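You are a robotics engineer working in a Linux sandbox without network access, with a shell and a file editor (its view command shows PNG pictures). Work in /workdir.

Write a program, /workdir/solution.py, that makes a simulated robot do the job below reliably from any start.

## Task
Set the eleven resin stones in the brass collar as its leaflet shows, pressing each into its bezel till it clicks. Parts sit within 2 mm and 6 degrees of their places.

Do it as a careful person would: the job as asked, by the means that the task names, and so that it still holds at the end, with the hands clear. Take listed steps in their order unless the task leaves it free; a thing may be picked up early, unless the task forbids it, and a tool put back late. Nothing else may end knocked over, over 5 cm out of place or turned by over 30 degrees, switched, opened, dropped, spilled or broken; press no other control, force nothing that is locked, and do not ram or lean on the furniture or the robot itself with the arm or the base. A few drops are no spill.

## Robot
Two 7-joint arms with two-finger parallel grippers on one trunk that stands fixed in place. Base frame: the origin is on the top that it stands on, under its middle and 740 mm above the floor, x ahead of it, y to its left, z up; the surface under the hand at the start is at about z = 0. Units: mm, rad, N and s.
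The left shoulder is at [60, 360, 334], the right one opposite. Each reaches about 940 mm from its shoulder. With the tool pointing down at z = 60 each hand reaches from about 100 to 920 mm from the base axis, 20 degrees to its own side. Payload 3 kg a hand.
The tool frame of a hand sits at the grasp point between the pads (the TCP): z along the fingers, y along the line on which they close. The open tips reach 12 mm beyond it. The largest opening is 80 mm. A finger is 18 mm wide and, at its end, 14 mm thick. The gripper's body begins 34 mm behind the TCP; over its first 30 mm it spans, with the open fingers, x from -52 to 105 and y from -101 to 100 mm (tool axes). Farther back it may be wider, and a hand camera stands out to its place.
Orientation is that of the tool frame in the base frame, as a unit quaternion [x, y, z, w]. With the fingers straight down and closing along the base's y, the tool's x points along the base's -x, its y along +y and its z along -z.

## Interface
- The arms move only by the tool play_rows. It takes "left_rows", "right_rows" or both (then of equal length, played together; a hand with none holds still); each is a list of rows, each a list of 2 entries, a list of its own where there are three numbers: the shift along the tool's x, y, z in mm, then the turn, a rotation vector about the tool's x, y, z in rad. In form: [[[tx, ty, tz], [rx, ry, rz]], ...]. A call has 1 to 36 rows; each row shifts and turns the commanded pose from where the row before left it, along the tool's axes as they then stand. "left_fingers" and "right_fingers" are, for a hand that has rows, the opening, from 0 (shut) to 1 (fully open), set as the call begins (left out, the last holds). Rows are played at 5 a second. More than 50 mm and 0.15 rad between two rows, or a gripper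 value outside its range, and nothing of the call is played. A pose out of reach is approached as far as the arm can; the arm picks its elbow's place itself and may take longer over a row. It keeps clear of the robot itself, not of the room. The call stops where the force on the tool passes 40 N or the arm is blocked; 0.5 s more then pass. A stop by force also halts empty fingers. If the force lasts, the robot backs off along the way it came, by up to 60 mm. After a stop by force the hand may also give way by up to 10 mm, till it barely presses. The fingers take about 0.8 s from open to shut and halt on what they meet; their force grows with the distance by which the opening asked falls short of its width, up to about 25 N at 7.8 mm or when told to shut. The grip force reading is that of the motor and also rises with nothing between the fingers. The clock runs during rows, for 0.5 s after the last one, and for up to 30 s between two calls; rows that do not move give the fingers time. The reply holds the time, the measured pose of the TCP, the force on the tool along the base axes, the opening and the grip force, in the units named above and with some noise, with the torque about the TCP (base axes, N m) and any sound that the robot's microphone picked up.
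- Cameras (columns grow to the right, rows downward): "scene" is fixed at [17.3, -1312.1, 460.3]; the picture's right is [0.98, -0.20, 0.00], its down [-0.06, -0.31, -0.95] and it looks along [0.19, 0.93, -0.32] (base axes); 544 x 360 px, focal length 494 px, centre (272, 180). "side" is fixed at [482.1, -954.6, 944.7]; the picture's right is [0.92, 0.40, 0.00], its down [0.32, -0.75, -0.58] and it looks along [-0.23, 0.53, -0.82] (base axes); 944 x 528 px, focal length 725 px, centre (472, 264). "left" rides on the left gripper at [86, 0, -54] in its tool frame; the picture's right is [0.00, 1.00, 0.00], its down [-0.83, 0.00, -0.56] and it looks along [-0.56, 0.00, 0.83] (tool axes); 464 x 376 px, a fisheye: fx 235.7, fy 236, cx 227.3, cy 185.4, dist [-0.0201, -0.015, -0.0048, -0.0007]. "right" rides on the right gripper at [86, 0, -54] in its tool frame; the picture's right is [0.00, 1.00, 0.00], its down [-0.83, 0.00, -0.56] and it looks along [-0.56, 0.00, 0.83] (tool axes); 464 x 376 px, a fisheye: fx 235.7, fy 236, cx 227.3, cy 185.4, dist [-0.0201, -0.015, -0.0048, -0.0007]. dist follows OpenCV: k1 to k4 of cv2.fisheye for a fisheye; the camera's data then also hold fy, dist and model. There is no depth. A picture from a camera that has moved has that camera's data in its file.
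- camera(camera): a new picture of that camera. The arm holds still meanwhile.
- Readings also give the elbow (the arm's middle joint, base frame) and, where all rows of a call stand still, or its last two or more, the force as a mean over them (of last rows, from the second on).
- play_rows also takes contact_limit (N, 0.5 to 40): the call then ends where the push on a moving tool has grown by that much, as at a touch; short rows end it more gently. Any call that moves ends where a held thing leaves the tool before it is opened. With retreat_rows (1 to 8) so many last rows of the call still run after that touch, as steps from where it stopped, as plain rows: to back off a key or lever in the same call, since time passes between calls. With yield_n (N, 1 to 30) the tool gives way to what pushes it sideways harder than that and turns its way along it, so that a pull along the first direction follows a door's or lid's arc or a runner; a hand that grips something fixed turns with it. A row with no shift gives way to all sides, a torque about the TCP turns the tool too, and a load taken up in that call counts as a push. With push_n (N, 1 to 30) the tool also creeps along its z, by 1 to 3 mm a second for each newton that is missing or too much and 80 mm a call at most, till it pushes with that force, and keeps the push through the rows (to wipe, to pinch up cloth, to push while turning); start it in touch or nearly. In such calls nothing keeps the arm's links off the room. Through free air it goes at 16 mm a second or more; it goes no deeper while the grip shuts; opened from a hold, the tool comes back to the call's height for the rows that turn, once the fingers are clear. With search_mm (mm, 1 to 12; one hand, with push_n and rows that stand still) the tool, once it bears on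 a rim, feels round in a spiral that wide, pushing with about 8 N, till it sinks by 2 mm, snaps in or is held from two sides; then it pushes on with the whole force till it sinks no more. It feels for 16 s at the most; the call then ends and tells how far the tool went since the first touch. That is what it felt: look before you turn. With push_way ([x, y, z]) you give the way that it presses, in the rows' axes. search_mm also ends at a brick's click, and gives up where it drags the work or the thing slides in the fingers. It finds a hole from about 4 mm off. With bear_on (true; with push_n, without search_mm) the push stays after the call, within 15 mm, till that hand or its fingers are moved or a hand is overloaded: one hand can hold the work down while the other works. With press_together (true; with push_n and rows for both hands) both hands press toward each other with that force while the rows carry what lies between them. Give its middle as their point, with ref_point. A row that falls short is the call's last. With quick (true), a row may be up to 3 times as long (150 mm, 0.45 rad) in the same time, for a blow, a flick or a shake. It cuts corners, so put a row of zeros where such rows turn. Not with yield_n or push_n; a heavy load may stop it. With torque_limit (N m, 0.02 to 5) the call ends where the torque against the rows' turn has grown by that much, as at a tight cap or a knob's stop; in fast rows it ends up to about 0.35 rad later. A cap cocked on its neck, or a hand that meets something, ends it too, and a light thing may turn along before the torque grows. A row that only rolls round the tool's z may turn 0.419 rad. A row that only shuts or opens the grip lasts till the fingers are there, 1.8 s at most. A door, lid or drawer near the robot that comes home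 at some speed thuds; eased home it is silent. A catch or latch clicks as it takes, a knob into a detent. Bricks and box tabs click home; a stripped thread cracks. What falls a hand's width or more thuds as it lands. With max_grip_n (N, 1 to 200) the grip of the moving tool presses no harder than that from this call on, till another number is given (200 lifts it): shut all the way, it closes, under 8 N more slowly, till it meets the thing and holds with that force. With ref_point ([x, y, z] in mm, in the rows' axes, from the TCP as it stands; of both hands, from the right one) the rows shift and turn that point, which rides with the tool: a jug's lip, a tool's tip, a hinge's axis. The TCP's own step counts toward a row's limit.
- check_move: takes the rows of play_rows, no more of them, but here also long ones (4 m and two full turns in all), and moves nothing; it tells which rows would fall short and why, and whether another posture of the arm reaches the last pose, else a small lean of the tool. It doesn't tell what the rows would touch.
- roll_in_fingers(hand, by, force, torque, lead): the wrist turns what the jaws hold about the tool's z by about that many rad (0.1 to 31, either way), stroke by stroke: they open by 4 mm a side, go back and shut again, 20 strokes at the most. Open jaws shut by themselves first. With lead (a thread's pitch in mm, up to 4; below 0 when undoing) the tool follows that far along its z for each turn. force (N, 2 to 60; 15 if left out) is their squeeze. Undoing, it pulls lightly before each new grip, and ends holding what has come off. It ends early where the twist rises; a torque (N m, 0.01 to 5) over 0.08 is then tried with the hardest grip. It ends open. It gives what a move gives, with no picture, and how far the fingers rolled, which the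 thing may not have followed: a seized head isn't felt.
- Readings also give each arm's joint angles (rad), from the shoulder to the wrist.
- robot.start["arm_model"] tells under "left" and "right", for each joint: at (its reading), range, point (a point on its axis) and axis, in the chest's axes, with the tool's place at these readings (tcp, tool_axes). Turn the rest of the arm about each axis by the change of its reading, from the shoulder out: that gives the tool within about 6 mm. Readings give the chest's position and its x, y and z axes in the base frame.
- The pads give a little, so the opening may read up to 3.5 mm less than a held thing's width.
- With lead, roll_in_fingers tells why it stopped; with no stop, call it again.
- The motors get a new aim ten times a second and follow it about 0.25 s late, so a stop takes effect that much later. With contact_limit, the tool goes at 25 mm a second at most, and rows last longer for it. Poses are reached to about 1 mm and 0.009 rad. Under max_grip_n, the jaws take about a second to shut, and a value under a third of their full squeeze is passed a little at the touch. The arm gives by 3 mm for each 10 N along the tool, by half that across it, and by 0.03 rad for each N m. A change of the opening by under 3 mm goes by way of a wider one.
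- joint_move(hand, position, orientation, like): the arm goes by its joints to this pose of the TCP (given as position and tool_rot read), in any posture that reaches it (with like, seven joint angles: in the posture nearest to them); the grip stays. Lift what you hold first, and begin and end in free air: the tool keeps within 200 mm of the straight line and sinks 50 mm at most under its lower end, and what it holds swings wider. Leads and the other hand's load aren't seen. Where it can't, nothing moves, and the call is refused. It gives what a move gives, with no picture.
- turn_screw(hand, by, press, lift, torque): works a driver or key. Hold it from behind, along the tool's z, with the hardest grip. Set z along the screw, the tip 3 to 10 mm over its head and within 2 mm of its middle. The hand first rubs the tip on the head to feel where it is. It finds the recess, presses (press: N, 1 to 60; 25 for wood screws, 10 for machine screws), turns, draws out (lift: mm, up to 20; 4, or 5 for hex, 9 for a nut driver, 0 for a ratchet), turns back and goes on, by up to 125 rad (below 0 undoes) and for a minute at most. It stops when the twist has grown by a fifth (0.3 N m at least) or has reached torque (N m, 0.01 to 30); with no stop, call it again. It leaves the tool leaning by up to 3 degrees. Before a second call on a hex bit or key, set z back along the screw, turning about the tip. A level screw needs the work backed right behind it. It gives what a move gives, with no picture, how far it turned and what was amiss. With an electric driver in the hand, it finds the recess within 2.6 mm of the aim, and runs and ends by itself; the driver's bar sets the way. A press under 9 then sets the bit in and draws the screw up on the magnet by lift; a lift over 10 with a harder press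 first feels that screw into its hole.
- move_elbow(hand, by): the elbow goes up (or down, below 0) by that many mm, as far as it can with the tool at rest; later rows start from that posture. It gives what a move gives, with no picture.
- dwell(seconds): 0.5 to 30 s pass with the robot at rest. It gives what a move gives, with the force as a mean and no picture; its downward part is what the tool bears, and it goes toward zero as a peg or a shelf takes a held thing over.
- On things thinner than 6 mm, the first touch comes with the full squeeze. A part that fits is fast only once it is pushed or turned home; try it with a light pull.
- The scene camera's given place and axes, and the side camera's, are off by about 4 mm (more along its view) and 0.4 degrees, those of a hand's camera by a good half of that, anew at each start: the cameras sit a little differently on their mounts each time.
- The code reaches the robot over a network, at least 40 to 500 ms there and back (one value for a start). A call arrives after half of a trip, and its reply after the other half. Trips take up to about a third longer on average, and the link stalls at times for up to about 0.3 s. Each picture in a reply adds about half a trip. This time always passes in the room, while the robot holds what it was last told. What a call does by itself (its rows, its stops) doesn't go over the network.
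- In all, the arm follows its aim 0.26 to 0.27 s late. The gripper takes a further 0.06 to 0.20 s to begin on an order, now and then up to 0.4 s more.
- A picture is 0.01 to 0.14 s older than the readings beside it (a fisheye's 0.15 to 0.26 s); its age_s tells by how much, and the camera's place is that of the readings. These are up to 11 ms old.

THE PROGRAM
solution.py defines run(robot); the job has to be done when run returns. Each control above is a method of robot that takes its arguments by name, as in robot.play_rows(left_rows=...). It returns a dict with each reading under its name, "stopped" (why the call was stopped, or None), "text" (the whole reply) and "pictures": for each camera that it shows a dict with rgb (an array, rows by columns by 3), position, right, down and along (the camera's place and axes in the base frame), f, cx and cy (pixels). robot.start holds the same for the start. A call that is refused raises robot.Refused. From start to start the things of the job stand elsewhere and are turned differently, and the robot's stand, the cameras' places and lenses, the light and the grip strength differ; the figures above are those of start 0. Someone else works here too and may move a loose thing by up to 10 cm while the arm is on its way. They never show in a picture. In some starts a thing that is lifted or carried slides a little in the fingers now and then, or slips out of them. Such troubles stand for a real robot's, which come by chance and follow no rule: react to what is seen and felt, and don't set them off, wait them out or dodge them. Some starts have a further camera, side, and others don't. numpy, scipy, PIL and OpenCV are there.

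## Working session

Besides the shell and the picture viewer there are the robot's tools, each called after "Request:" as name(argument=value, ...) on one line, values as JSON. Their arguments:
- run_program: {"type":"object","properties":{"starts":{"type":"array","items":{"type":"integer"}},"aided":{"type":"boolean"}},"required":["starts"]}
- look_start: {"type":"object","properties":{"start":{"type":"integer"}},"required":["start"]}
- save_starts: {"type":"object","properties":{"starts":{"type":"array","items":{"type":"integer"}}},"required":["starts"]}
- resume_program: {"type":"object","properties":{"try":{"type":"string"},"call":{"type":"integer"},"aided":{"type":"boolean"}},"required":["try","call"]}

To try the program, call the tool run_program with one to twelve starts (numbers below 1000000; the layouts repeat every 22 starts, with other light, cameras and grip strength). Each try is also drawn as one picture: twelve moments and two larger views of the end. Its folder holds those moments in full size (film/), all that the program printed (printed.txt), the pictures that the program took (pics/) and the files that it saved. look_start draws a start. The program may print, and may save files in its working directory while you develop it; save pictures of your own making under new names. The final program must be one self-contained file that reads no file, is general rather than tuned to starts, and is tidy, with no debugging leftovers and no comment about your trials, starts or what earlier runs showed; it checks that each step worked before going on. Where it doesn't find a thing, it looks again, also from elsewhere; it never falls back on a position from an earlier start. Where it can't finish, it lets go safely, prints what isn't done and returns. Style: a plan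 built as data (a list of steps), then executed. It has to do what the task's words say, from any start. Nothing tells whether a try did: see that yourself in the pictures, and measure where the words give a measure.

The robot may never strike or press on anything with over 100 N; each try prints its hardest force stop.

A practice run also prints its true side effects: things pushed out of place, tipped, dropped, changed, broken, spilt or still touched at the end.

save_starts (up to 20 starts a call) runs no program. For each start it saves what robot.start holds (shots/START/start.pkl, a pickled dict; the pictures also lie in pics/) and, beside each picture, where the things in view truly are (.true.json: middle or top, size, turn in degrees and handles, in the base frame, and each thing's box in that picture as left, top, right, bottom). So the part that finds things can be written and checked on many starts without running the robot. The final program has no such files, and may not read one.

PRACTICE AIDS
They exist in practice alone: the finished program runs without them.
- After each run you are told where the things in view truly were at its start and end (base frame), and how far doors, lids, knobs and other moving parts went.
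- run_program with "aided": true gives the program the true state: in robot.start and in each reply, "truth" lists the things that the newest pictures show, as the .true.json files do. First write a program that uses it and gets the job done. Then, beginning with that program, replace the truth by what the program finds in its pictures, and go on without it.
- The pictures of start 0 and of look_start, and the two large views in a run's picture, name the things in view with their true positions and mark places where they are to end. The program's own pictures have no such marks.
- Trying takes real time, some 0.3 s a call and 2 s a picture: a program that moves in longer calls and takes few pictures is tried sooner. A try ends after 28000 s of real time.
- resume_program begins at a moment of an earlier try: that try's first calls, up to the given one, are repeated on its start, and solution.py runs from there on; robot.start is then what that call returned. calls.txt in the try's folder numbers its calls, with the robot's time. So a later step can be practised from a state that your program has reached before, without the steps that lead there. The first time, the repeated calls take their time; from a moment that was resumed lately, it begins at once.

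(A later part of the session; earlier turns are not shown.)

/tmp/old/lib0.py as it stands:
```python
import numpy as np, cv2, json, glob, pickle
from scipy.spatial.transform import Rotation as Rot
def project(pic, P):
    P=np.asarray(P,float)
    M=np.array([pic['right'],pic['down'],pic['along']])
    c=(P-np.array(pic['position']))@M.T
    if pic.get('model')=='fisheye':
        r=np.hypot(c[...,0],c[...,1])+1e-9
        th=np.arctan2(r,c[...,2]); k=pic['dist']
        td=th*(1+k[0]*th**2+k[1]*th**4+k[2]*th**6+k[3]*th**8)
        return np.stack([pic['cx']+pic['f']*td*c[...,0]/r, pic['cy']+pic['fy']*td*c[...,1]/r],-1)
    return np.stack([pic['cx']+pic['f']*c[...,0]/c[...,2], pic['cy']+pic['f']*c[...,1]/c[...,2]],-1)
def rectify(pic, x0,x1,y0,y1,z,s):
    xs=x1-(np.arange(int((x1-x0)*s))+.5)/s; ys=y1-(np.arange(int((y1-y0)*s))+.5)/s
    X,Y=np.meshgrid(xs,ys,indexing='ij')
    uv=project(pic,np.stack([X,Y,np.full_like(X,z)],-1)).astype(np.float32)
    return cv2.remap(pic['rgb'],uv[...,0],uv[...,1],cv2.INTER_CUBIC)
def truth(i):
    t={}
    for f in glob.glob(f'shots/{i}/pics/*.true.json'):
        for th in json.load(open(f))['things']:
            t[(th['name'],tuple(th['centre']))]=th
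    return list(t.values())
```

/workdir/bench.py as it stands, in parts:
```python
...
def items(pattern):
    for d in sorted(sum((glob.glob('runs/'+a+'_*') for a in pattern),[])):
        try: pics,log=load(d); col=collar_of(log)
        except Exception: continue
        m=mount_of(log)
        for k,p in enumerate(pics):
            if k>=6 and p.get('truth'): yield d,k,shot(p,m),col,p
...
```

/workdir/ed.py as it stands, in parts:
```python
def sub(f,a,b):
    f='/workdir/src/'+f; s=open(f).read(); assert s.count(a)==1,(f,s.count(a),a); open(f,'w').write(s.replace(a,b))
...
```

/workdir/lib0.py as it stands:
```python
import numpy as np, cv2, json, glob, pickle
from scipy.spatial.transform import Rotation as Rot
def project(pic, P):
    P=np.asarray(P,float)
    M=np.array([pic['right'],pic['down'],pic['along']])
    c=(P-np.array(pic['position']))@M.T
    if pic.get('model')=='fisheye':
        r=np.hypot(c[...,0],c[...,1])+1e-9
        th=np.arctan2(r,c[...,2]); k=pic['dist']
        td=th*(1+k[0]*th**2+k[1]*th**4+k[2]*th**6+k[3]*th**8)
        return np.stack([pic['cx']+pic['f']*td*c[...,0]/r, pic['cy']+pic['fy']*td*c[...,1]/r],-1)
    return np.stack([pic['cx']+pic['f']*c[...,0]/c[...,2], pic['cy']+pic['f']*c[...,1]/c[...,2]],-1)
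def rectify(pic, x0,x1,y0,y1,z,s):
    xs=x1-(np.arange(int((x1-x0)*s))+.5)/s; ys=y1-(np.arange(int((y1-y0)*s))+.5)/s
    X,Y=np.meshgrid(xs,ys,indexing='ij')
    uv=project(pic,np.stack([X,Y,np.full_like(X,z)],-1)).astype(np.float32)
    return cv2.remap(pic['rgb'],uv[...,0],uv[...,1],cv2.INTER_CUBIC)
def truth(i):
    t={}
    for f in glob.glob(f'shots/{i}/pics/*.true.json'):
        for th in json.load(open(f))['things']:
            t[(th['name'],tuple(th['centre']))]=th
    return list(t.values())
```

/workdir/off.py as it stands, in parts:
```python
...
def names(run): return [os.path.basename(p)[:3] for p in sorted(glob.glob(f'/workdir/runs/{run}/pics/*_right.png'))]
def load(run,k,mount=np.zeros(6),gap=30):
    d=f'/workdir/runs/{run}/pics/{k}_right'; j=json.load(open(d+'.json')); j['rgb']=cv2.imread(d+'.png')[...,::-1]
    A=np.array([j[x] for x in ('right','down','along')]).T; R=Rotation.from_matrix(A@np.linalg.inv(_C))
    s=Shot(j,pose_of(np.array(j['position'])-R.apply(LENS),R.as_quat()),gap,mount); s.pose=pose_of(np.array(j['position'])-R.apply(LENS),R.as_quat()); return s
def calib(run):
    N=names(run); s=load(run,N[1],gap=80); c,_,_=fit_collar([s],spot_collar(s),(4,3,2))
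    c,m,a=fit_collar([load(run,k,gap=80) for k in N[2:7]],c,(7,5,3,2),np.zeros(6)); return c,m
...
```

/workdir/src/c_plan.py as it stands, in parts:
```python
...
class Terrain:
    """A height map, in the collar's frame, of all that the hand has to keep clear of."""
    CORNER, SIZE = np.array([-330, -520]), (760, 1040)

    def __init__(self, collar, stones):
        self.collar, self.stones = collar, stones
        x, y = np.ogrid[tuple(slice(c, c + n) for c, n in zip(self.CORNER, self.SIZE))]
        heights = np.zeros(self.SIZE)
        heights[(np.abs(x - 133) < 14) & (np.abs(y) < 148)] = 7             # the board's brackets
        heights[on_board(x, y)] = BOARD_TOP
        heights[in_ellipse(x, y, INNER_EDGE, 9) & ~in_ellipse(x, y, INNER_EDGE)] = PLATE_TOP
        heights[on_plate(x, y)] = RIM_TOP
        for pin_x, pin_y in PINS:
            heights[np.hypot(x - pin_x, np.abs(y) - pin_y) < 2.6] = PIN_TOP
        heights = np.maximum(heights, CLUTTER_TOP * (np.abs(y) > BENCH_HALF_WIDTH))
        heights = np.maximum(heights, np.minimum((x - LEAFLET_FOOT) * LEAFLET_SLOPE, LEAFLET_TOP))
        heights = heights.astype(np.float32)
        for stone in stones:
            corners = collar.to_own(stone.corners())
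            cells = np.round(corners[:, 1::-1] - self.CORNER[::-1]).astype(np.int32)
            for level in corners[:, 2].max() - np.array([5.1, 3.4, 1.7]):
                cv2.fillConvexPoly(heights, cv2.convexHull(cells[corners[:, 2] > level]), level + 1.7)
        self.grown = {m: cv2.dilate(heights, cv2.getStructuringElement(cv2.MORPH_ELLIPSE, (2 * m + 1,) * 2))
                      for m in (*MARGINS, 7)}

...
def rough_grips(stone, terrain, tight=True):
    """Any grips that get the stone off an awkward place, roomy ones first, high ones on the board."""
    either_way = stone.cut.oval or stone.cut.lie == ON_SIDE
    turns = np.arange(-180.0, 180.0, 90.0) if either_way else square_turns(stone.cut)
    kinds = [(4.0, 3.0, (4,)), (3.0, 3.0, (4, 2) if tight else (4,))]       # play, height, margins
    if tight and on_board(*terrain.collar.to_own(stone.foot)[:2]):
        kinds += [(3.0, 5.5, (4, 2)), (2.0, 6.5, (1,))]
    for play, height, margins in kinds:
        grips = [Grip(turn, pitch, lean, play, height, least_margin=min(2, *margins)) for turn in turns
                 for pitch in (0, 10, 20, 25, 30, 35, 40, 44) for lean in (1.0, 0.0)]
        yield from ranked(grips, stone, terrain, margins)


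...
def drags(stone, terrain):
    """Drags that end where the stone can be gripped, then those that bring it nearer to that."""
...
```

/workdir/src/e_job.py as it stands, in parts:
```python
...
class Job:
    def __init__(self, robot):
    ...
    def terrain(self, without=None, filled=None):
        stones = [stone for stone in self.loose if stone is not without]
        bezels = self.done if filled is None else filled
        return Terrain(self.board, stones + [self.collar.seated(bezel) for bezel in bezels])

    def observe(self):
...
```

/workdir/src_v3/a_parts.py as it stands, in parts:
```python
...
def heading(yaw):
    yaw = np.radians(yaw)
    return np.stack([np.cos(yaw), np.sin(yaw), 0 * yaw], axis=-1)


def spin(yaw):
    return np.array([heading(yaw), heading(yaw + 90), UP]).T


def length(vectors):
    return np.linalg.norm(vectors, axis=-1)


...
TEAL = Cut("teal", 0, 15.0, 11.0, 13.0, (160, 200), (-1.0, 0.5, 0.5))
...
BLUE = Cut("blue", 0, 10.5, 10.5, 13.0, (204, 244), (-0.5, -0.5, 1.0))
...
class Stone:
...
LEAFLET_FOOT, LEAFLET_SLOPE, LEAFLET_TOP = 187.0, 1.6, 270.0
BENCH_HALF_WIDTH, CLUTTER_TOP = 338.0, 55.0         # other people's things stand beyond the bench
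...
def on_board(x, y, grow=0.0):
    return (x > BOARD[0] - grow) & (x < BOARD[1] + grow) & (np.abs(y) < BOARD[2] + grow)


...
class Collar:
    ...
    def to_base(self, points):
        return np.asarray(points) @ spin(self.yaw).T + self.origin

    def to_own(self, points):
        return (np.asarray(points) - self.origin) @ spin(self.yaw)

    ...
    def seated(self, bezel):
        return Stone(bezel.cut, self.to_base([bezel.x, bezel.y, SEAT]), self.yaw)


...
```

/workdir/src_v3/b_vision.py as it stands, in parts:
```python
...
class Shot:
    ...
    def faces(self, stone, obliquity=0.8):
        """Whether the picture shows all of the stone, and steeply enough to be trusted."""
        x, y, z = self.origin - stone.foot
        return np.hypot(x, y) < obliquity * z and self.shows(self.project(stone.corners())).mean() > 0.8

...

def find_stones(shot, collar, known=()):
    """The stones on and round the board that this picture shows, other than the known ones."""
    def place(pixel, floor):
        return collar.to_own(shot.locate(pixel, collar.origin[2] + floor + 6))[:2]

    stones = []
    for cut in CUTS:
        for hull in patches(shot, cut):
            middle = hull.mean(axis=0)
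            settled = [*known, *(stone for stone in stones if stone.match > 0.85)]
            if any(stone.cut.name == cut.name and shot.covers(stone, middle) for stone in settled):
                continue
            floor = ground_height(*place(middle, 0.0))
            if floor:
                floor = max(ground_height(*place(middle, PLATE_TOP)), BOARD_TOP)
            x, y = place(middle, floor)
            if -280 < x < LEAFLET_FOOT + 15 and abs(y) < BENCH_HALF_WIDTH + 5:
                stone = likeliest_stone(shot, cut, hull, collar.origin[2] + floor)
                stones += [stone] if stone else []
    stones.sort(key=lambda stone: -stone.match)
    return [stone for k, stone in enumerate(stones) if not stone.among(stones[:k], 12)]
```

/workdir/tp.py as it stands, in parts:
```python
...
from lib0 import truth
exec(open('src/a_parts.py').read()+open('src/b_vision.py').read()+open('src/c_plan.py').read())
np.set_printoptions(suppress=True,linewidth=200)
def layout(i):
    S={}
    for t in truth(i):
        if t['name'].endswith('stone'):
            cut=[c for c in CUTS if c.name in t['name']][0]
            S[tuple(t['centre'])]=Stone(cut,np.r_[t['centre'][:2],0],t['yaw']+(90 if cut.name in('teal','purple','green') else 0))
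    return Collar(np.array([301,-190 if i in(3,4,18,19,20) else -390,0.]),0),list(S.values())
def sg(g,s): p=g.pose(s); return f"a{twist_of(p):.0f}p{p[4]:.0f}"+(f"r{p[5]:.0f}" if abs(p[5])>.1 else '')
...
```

View /workdir/v/a.png

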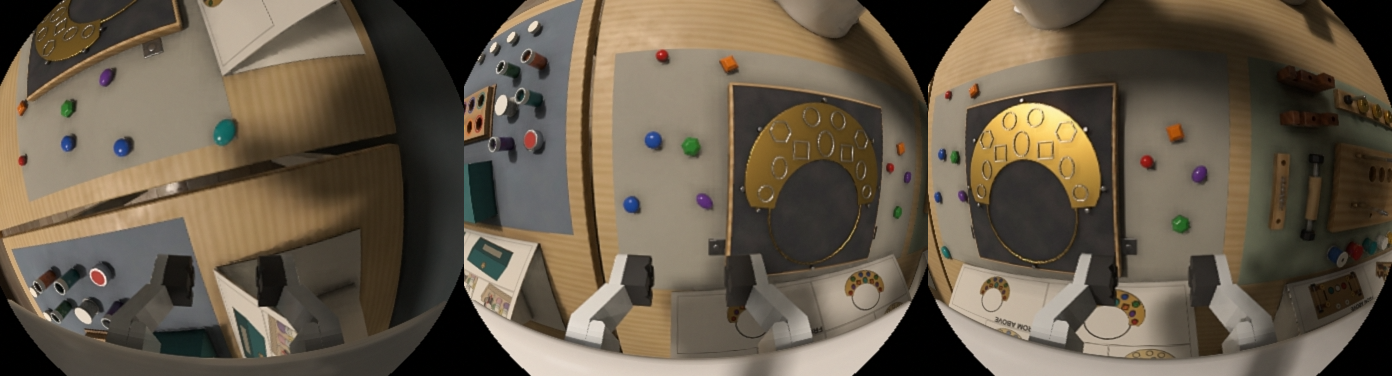

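View /workdir/start0/pics/000_side.png

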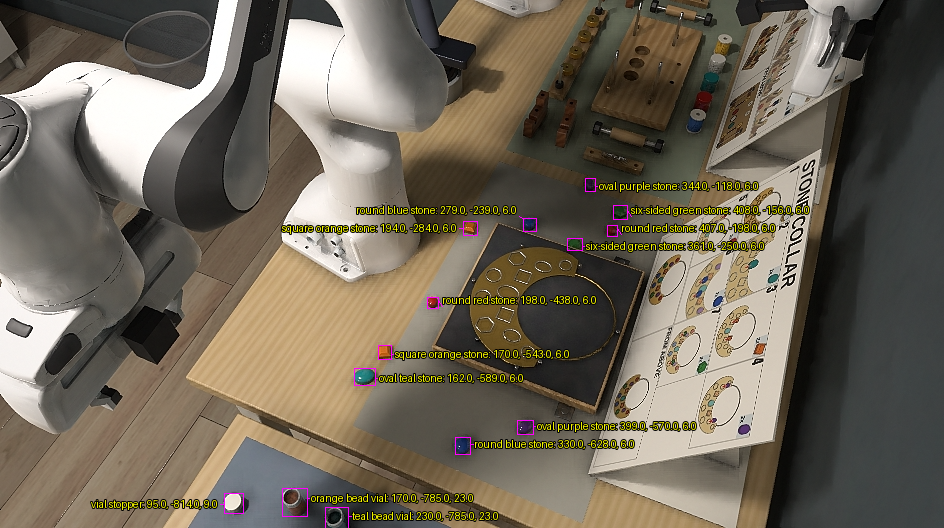

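```bash
cd /workdir; cat > t9.py <<'E'
from off import *
import inspect, collections
src=open('src/b_vision.py').read(); i=src.index('def find_stones')
exec(src[i:].replace("x < LEAFLET_FOOT + 15 and abs(y) < BENCH_HALF_WIDTH + 5","x < 285 and abs(y) < 400"))
out=[]; n=0
for d in sorted(glob.glob('runs/05[67]_*'))[int(sys.argv[1])::2]:
    run=os.path.basename(d); c,m=calib(run); N=names(run)
    for k in N[5:10]+N[10::4]:
        s=load(run,k,m,80 if k in N[5:10] else 30); n+=1
        for q in find_stones(s,c):
            x,y,_=c.to_own(q.foot)
            if x>202 or abs(y)>343: out.append((run[-3:],k,q.cut.name,q.cut.lie,round(x),round(y),round(float(q.match),2),bool(s.faces(q))))
import pickle; pickle.dump((n,out),open(f'v/fp{sys.argv[1]}.pkl','wb'))
E
export OMP_NUM_THREADS=1; (python t9.py 0 & python t9.py 1; wait); python - <<'E'
import pickle,collections
n=0;O=[]
for k in '01':
    a,b=pickle.load(open(f'/workdir/v/fp{k}.pkl','rb')); n+=a; O+=b
print(n,len(O))
for zone,f in (('leaflet',lambda o:o[4]>202),('-y',lambda o:o[4]<=202 and o[5]<0),('+y',lambda o:o[4]<=202 and o[5]>0)):
    Z=[o for o in O if f(o)]; print(zone,len(Z),'>.8',sum(o[6]>.8 for o in Z),'faces',sum(o[7] for o in Z))
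    print('  ',sorted(Z,key=lambda o:-o[6])[:7]); print('  faces',sorted([o for o in Z if o[7]],key=lambda o:-o[6])[:6])
E
cat > t10.py <<'E'
from tp import *
c=Collar(np.array([301,-390,0.]),0); T=Terrain(c,[])
for y in (-330,-310,-260,-200,160,240,300,320,335):
    out=[]
    for x in (-200,-120,0,100,130,150,165,175,185,200,215,240):
        s=Stone(BLUE,c.to_base([x,y,0]),0.); g=next(rough_grips(s,T),None)
        out.append(f"{x}:"+(sg(g,s) if g else '-'))
    print(y,' '.join(out),flush=True)
E
python t10.py
```

```text
477 292
leaflet 0 >.8 0 faces 0
   []
  faces []
-y 198 >.8 47 faces 3
   [('435', '052', 'teal', 90, -69, -387, 0.96, False), ('443', '318', 'orange', 90, -128, -379, 0.94, False), ('432', '051', 'teal', 90, -69, -388, 0.92, False), ('442', '049', 'teal', 90, -70, -388, 0.9, False), ('429', '049', 'teal', 90, -69, -386, 0.9, False), ('437', '040', 'orange', 90, -128, -391, 0.9, False), ('424', '049', 'orange', 90, -131, -393, 0.88, False)]
  faces [('435', '043', 'teal', 0, -71, -394, 0.77, True), ('444', '480', 'teal', 0, -72, -395, 0.54, True), ('422', '427', 'teal', 0, -71, -395, 0.44, True)]
+y 94 >.8 8 faces 30
   [('423', '560', 'orange', 90, -36, 345, 0.88, False), ('441', '370', 'orange', 90, -97, 344, 0.88, False), ('423', '560', 'orange', 0, -96, 345, 0.85, False), ('426', '130', 'orange', 0, -93, 344, 0.83, False), ('427', '230', 'orange', 90, -97, 343, 0.83, False), ('444', '050', 'orange', 90, -36, 344, 0.81, False), ('425', '048', 'orange', 90, -96, 352, 0.81, False)]
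  faces [('430', '052', 'orange', 0, -35, 345, 0.73, True), ('426', '504', 'orange', 90, -97, 350, 0.71, True), ('442', '035', 'orange', 90, -37, 348, 0.71, True), ('442', '035', 'orange', 90, -97, 349, 0.71, True), ('433', '035', 'orange', 90, -98, 350, 0.71, True), ('424', '054', 'orange', 0, -36, 345, 0.69, True)]
-330 -200:- -120:- 0:- 100:- 130:- 150:- 165:- 175:- 185:- 200:- 215:- 240:-
-310 -200:a-7p0 -120:a-20p0 0:a-35p0 100:a-45p0 130:- 150:- 165:- 175:- 185:- 200:- 215:- 240:-
-260 -200:a2p20 -120:a-13p20 0:a-30p20 100:a-50p20 130:- 150:- 165:- 175:- 185:- 200:- 215:- 240:-
-200 -200:a-0p25 -120:a2p25 0:a4p25 100:a4p25 130:a22p25 150:a21p10 165:a20p0 175:- 185:- 200:- 215:- 240:-
160 -200:- -120:a3p30 0:a12p25 100:a-11p25 130:a101p35 150:- 165:a-8p0 175:- 185:- 200:- 215:- 240:-
240 -200:a11p25 -120:a10p25 0:a29p25 100:a28p20 130:a10p0 150:- 165:- 175:- 185:- 200:- 215:- 240:-
300 -200:- -120:a24p0 0:a42p0 100:a52p0 130:- 150:- 165:- 175:- 185:- 200:- 215:- 240:-
320 -200:- -120:- 0:- 100:- 130:- 150:- 165:- 175:- 185:- 200:- 215:- 240:-
335 -200:- -120:- 0:- 100:- 130:- 150:- 165:- 175:- 185:- 200:- 215:- 240:-
```

```bash
cd /workdir; rm -rf src_v4; cp -r src src_v4; python - <<'E'
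from ed import *
sub('c_plan.py','''    def __init__(self, collar, stones):
        self.collar, self.stones = collar, stones
''','''    def __init__(self, collar, stones, without=None):
        self.collar, self.stones = collar, [stone for stone in stones if stone is not without]
''')
sub('c_plan.py','''        heights = np.maximum(heights, np.minimum((x - LEAFLET_FOOT) * LEAFLET_SLOPE, LEAFLET_TOP))
        heights = heights.astype(np.float32)
        for stone in stones:
''','''        leaflet_foot = np.full(y.shape, LEAFLET_FOOT)
        for stone_x, stone_y, _ in (collar.to_own(stone.foot) for stone in stones):
            leaflet_foot = np.maximum(leaflet_foot, (stone_x + 12) * (np.abs(y - stone_y) < 60))
        heights = np.maximum(heights, np.minimum((x - leaflet_foot) * LEAFLET_SLOPE, LEAFLET_TOP))
        heights = heights.astype(np.float32)
        for stone in self.stones:
''')
sub('c_plan.py','''    """A height map, in the collar's frame, of all that the hand has to keep clear of."""
''','''    """A height map, in the collar's frame, of all that the hand has to keep clear of.

    The leaflet is taken to span the whole bench, and to stand farther back only where a stone lies.
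    """
''')
sub('c_plan.py','for pitch in (0, 10, 20, 25, 30, 35, 40, 44) for','for pitch in (-20, -10, 0, 10, 20, 25, 30, 35, 40, 44) for')
sub('e_job.py','''        stones = [stone for stone in self.loose if stone is not without]
        bezels = self.done if filled is None else filled
        return Terrain(self.board, stones + [self.collar.seated(bezel) for bezel in bezels])
''','''        bezels = self.done if filled is None else filled
        return Terrain(self.board, self.loose + [self.collar.seated(bezel) for bezel in bezels], without)
''')
sub('b_vision.py','if -280 < x < LEAFLET_FOOT + 15 and abs(y)','if -280 < x < LEAFLET_FOOT + 50 and abs(y)')
E
cat > t10.py <<'E'
from tp import *
c=Collar(np.array([301,float(sys.argv[1]),0.]),0)
for y in (-315,-290,-260,-200,-160,160,200,240,280,305,320):
    out=[]
    for x in (-200,-120,0,100,130,150,165,175,185,200,215,230):
        s=Stone(BLUE if x%2 else TEAL,c.to_base([x,y,0]),50.); T=Terrain(c,[s],s); g=next(rough_grips(s,T),None)
        out.append(f"{x}:"+(sg(g,s) if g else '-'))
    print(y,' '.join(out),flush=True)
E
python t10.py -390
```

```text
-315 -200:- -120:- 0:- 100:- 130:- 150:- 165:- 175:- 185:- 200:- 215:- 230:-
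-290 -200:- -120:- 0:- 100:- 130:- 150:- 165:- 175:- 185:- 200:- 215:- 230:-
-260 -200:a-48p-20 -120:a-63p-20 0:a100p25 100:a91p20 130:- 150:- 165:- 175:- 185:- 200:- 215:- 230:-
-200 -200:a40p25 -120:a22p25 0:a4p25 100:a-6p25 130:a-98p25 150:- 165:a19p-10 175:a29p-20 185:a28p-20 200:- 215:- 230:-
-160 -200:a38p30 -120:a18p25 0:a88p25 100:a79p20 130:- 150:- 165:a15p-10 175:a25p-20 185:a24p-20 200:- 215:- 230:-
160 -200:- -120:a3p30 0:a22p25 100:a-61p25 130:- 150:- 165:a-8p-10 175:a-17p-20 185:a-17p-20 200:- 215:- 230:-
200 -200:a-26p30 -120:a-5p25 0:a15p25 100:a24p20 130:a-64p-10 150:- 165:a-13p-10 175:a-22p-20 185:a-22p-20 200:- 215:- 230:-
240 -200:- -120:a-100p35 0:a-81p25 100:a-72p25 130:a21p-20 150:- 165:- 175:- 185:- 200:- 215:- 230:-
280 -200:- -120:- 0:- 100:- 130:- 150:- 165:- 175:- 185:- 200:- 215:- 230:-
305 -200:- -120:- 0:- 100:- 130:- 150:- 165:- 175:- 185:- 200:- 215:- 230:-
320 -200:- -120:- 0:- 100:- 130:- 150:- 165:- 175:- 185:- 200:- 215:- 230:-
```

```bash
cd /workdir; python - <<'E'
import pickle,glob,collections,numpy as np
A=collections.defaultdict(set)
for f in glob.glob('runs/0[0-3]*/pics.pkl')[::2]+glob.glob('runs/055*/pics.pkl'):
    try: P=pickle.load(open(f,'rb'))
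    except Exception: continue
    st=int(f.split('start')[1].split('/')[0]); y0=-190 if st%22 in(3,4,18,19,20) else -390
    for p in P:
        for t in (p.get('truth') or []):
            if not t['name'].endswith(('stone','collar','collar leaflet')):
                c=t['centre']; A[t['name'],tuple(int(round(x)) for x in t['size'])].add((round(c[0]-301),round(c[1]-y0),round(c[2]),round(t['yaw'])))
for k,v in A.items(): print(k,sorted(v)[:4])
E
cat > t11.py <<'E'
from tp import *
import sys
part=int(sys.argv[1]); rng=np.random.default_rng(part); out=[]
for i in range(part,22,2):
    c,S=layout(i); L=[t for t in truth(i) if t['name']=='collar leaflet'][0]
    for s in S:
        for k in range(4):
            for _ in range(50):
                p=s.foot+rng.uniform(60,100)*heading(rng.uniform(0,360)); x,y,_=c.to_own(p); r=s.cut.a+3
                q=(p-np.array(L['centre']))@spin(L['yaw']+90)
                if on_board(x,y,r) or (abs(x-133)<14+r and abs(y)<148+r) or y<-310 or length(p[:2]-[66,-354])<76+r or length(p[:2])<60 or (q[0]>-96-r and abs(q[1])<210+r) or any(length(o.foot-p)<30 for o in S if o is not s): continue
                if y>330-r and (12-r<x<116+r or -105-r<x<-27+r) or p[0]<10: continue
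                break
            m=replace(s,foot=p); T=Terrain(c,[m]+[o for o in S if o is not s],m)
            if abs(y)>343 or x>LEAFLET_FOOT+50: res='unseen'
            elif any(rough_grips(m,T)): res='grip'
            else:
                try: d=next(drags(m,T),None)
                except Exception as e: d=None
                res='none' if d is None else 'drag' if any(rough_grips(replace(m,foot=p+d.shift),T,tight=False)) else 'drag?'
            out.append((res,i,s.cut.name,round(x),round(y),round(length(p[:2]-[66,-354]))))
pickle.dump(out,open(f'v/mv{part}.pkl','wb'))
E
cat > t12.py <<'E'
import pickle,collections
O=sum((pickle.load(open(f'v/mv{k}.pkl','rb')) for k in '01'),[])
print(len(O),collections.Counter(o[0] for o in O))
for r in ('unseen','none','drag?'): print(r,' '.join(f"{o[2][:2]}({o[3]},{o[4]}{',r%d'%o[5] if o[5]<125 else ''})" for o in sorted(O,key=lambda o:o[3]) if o[0]==r))
E
export OMP_NUM_THREADS=1; time (python t11.py 0 & python t11.py 1; wait); python t12.py
```

```text
('loom leaflet', (420, 193, 265)) [(313, 595, 133, -90)]
('comb bar', (20, 104, 19)) [(64, 340, 10, -90)]
('white bead pot', (28, 28, 31)) [(174, 653, 16, -90)]
('loom cheek', (71, 16, 52)) [(-95, 376, 26, -94), (-37, 376, 26, -86)]
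('warp roller', (24, 126, 24)) [(72, 400, 12, -90)]
('clasp tin', (30, 30, 17)) [(-11, -395, 9, -90)]
('teal bead vial', (22, 22, 46)) [(-71, -395, 23, -90)]
('spool pin', (16, 16, 62)) [(-84, 473, 34, -90)]
('orange bead vial', (22, 22, 46)) [(-131, -395, 23, -90)]
('purple bead vial', (22, 22, 46)) [(-11, -455, 23, -90)]
('vial stopper', (22, 22, 17)) [(-206, -480, 9, 90), (-206, -424, 9, 90)]
('blue thread spool', (27, 27, 36)) [(174, 480, 18, -90)]
('white elastic reel', (32, 32, 30)) [(-71, -455, 15, -90)]
('green bead vial', (22, 22, 46)) [(-131, -455, 23, -90)]
('kit cover', (220, 94, 86)) [(59, -620, 43, -90)]
('kit leaflet', (420, 193, 265)) [(243, -620, 133, -90)]
('yellow thread spool', (27, 27, 36)) [(174, 710, 18, -90)]
('teal bead pot', (28, 28, 31)) [(174, 595, 16, -90)]
('thumb nut', (26, 26, 16)) [(-84, 515, 22, 90)]Traceback (most recent call last):
  File "/workdir/t11.py", line 5, in <module>
    c,S=layout(i); L=[t for t in truth(i) if t['name']=='collar leaflet'][0]
                     ~~~~~~~~~~~~~~~~~~~~~~~~~~~~~~~~~~~~~~~~~~~~~~~~~~~~^^^
IndexError: list index out of range
Traceback (most recent call last):
  File "/workdir/t11.py", line 5, in <module>
    c,S=layout(i); L=[t for t in truth(i) if t['name']=='collar leaflet'][0]
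                     ~~~~~~~~~~~~~~~~~~~~~~~~~~~~~~~~~~~~~~~~~~~~~~~~~~~~^^^
IndexError: list index out of range

real	5m31.877s
user	4m56.452s
sys	0m34.766s
Traceback (most recent call last):
  File "/workdir/t12.py", line 2, in <module>
    O=sum((pickle.load(open(f'v/mv{k}.pkl','rb')) for k in '01'),[])
  File "/workdir/t12.py", line 2, in <genexpr>
    O=sum((pickle.load(open(f'v/mv{k}.pkl','rb')) for k in '01'),[])
                       ~~~~^^^^^^^^^^^^^^^^^^^^^
FileNotFoundError: [Errno 2] No such file or directory: 'v/mv0.pkl'
```

```bash
cd /workdir; sed -i "s/L=\[t for t in truth(i) if t\['name'\]=='collar leaflet'\]\[0\]/L=([t for t in truth(i) if t['name']=='collar leaflet']+[dict(centre=c.to_base([295,0,133]),yaw=-90)])[0]/; s/for k in range(4)/for k in range(3)/" t11.py; export OMP_NUM_THREADS=1; time (python t11.py 0 & python t11.py 1; wait); python t12.py
```

```text
Still running in the background as job /tmp/bash_jobs.1000/a5ac856e6ad7 (pid 12394).
```

```bash
cd /workdir; ls; cat /tmp/bash_jobs.1000/a5ac856e6ad7/stdout | tail -20; cat /tmp/bash_jobs.1000/a5ac856e6ad7/rc; diff -r src src_v4; cmp solution.py final_v3.py
```

```text
ba.py
ba2.py
ba3.pkl
ba3.py
bench.py
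bl.py
build.sh
col.py
cp.py
crops.py
dv.py
ed.py
exp.py
exp2.py
exp3.py
exp4.py
exp5.py
exp6.py
exp7.py
exp8.py
final_v1.py
final_v2.py
final_v3.py
fk.py
geo.py
hb.py
he.py
hl.py
lib0.py
mkexp.sh
montage.py
nf.py
off.py
ov.py
ov2.py
pb.py
pics
pr.py
pr2.py
rake.py
rake2.py
rake3.py
rm.py
rm2.py
rm3.py
runs
shots
sl.py
sm.py
solution.py
src
src_v3
src_v4
st.py
st2.py
start0
t1.py
t10.py
t11.py
t12.py
t2.py
t3.py
t4.py
t5.py
t6.py
t7.py
t8.py
t9.py
tp.py
tp2.py
tp3.py
tp4.py
tv.py
tw.py
ud.py
ud2.py
ud3.py
ud4.py
v
vp.py
vw.py
xcore.py
diff -r src/b_vision.py src_v4/b_vision.py
294c294
<             if -280 < x < LEAFLET_FOOT + 50 and abs(y) < BENCH_HALF_WIDTH + 5:
---
>             if -280 < x < LEAFLET_FOOT + 15 and abs(y) < BENCH_HALF_WIDTH + 5:
diff -r src/c_plan.py src_v4/c_plan.py
68,71c68
<     """A height map, in the collar's frame, of all that the hand has to keep clear of.
< 
<     The leaflet is taken to span the whole bench, and to stand farther back only where a stone lies.
<     """
---
>     """A height map, in the collar's frame, of all that the hand has to keep clear of."""
74,75c71,72
<     def __init__(self, collar, stones, without=None):
<         self.collar, self.stones = collar, [stone for stone in stones if stone is not without]
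---
>     def __init__(self, collar, stones):
>         self.collar, self.stones = collar, stones
85,88c82
<         leaflet_foot = np.full(y.shape, LEAFLET_FOOT)
<         for stone_x, stone_y, _ in (collar.to_own(stone.foot) for stone in stones):
<             leaflet_foot = np.maximum(leaflet_foot, (stone_x + 12) * (np.abs(y - stone_y) < 60))
<         heights = np.maximum(heights, np.minimum((x - leaflet_foot) * LEAFLET_SLOPE, LEAFLET_TOP))
---
>         heights = np.maximum(heights, np.minimum((x - LEAFLET_FOOT) * LEAFLET_SLOPE, LEAFLET_TOP))
90c84
<         for stone in self.stones:
---
>         for stone in stones:
284c278
<                  for pitch in (-20, -10, 0, 10, 20, 25, 30, 35, 40, 44) for lean in (1.0, 0.0)]
---
>                  for pitch in (0, 10, 20, 25, 30, 35, 40, 44) for lean in (1.0, 0.0)]
diff -r src/e_job.py src_v4/e_job.py
54a55
>         stones = [stone for stone in self.loose if stone is not without]
56c57
<         return Terrain(self.board, self.loose + [self.collar.seated(bezel) for bezel in bezels], without)
---
>         return Terrain(self.board, stones + [self.collar.seated(bezel) for bezel in bezels])cat: /tmp/bash_jobs.1000/a5ac856e6ad7/rc: No such file or directory
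```

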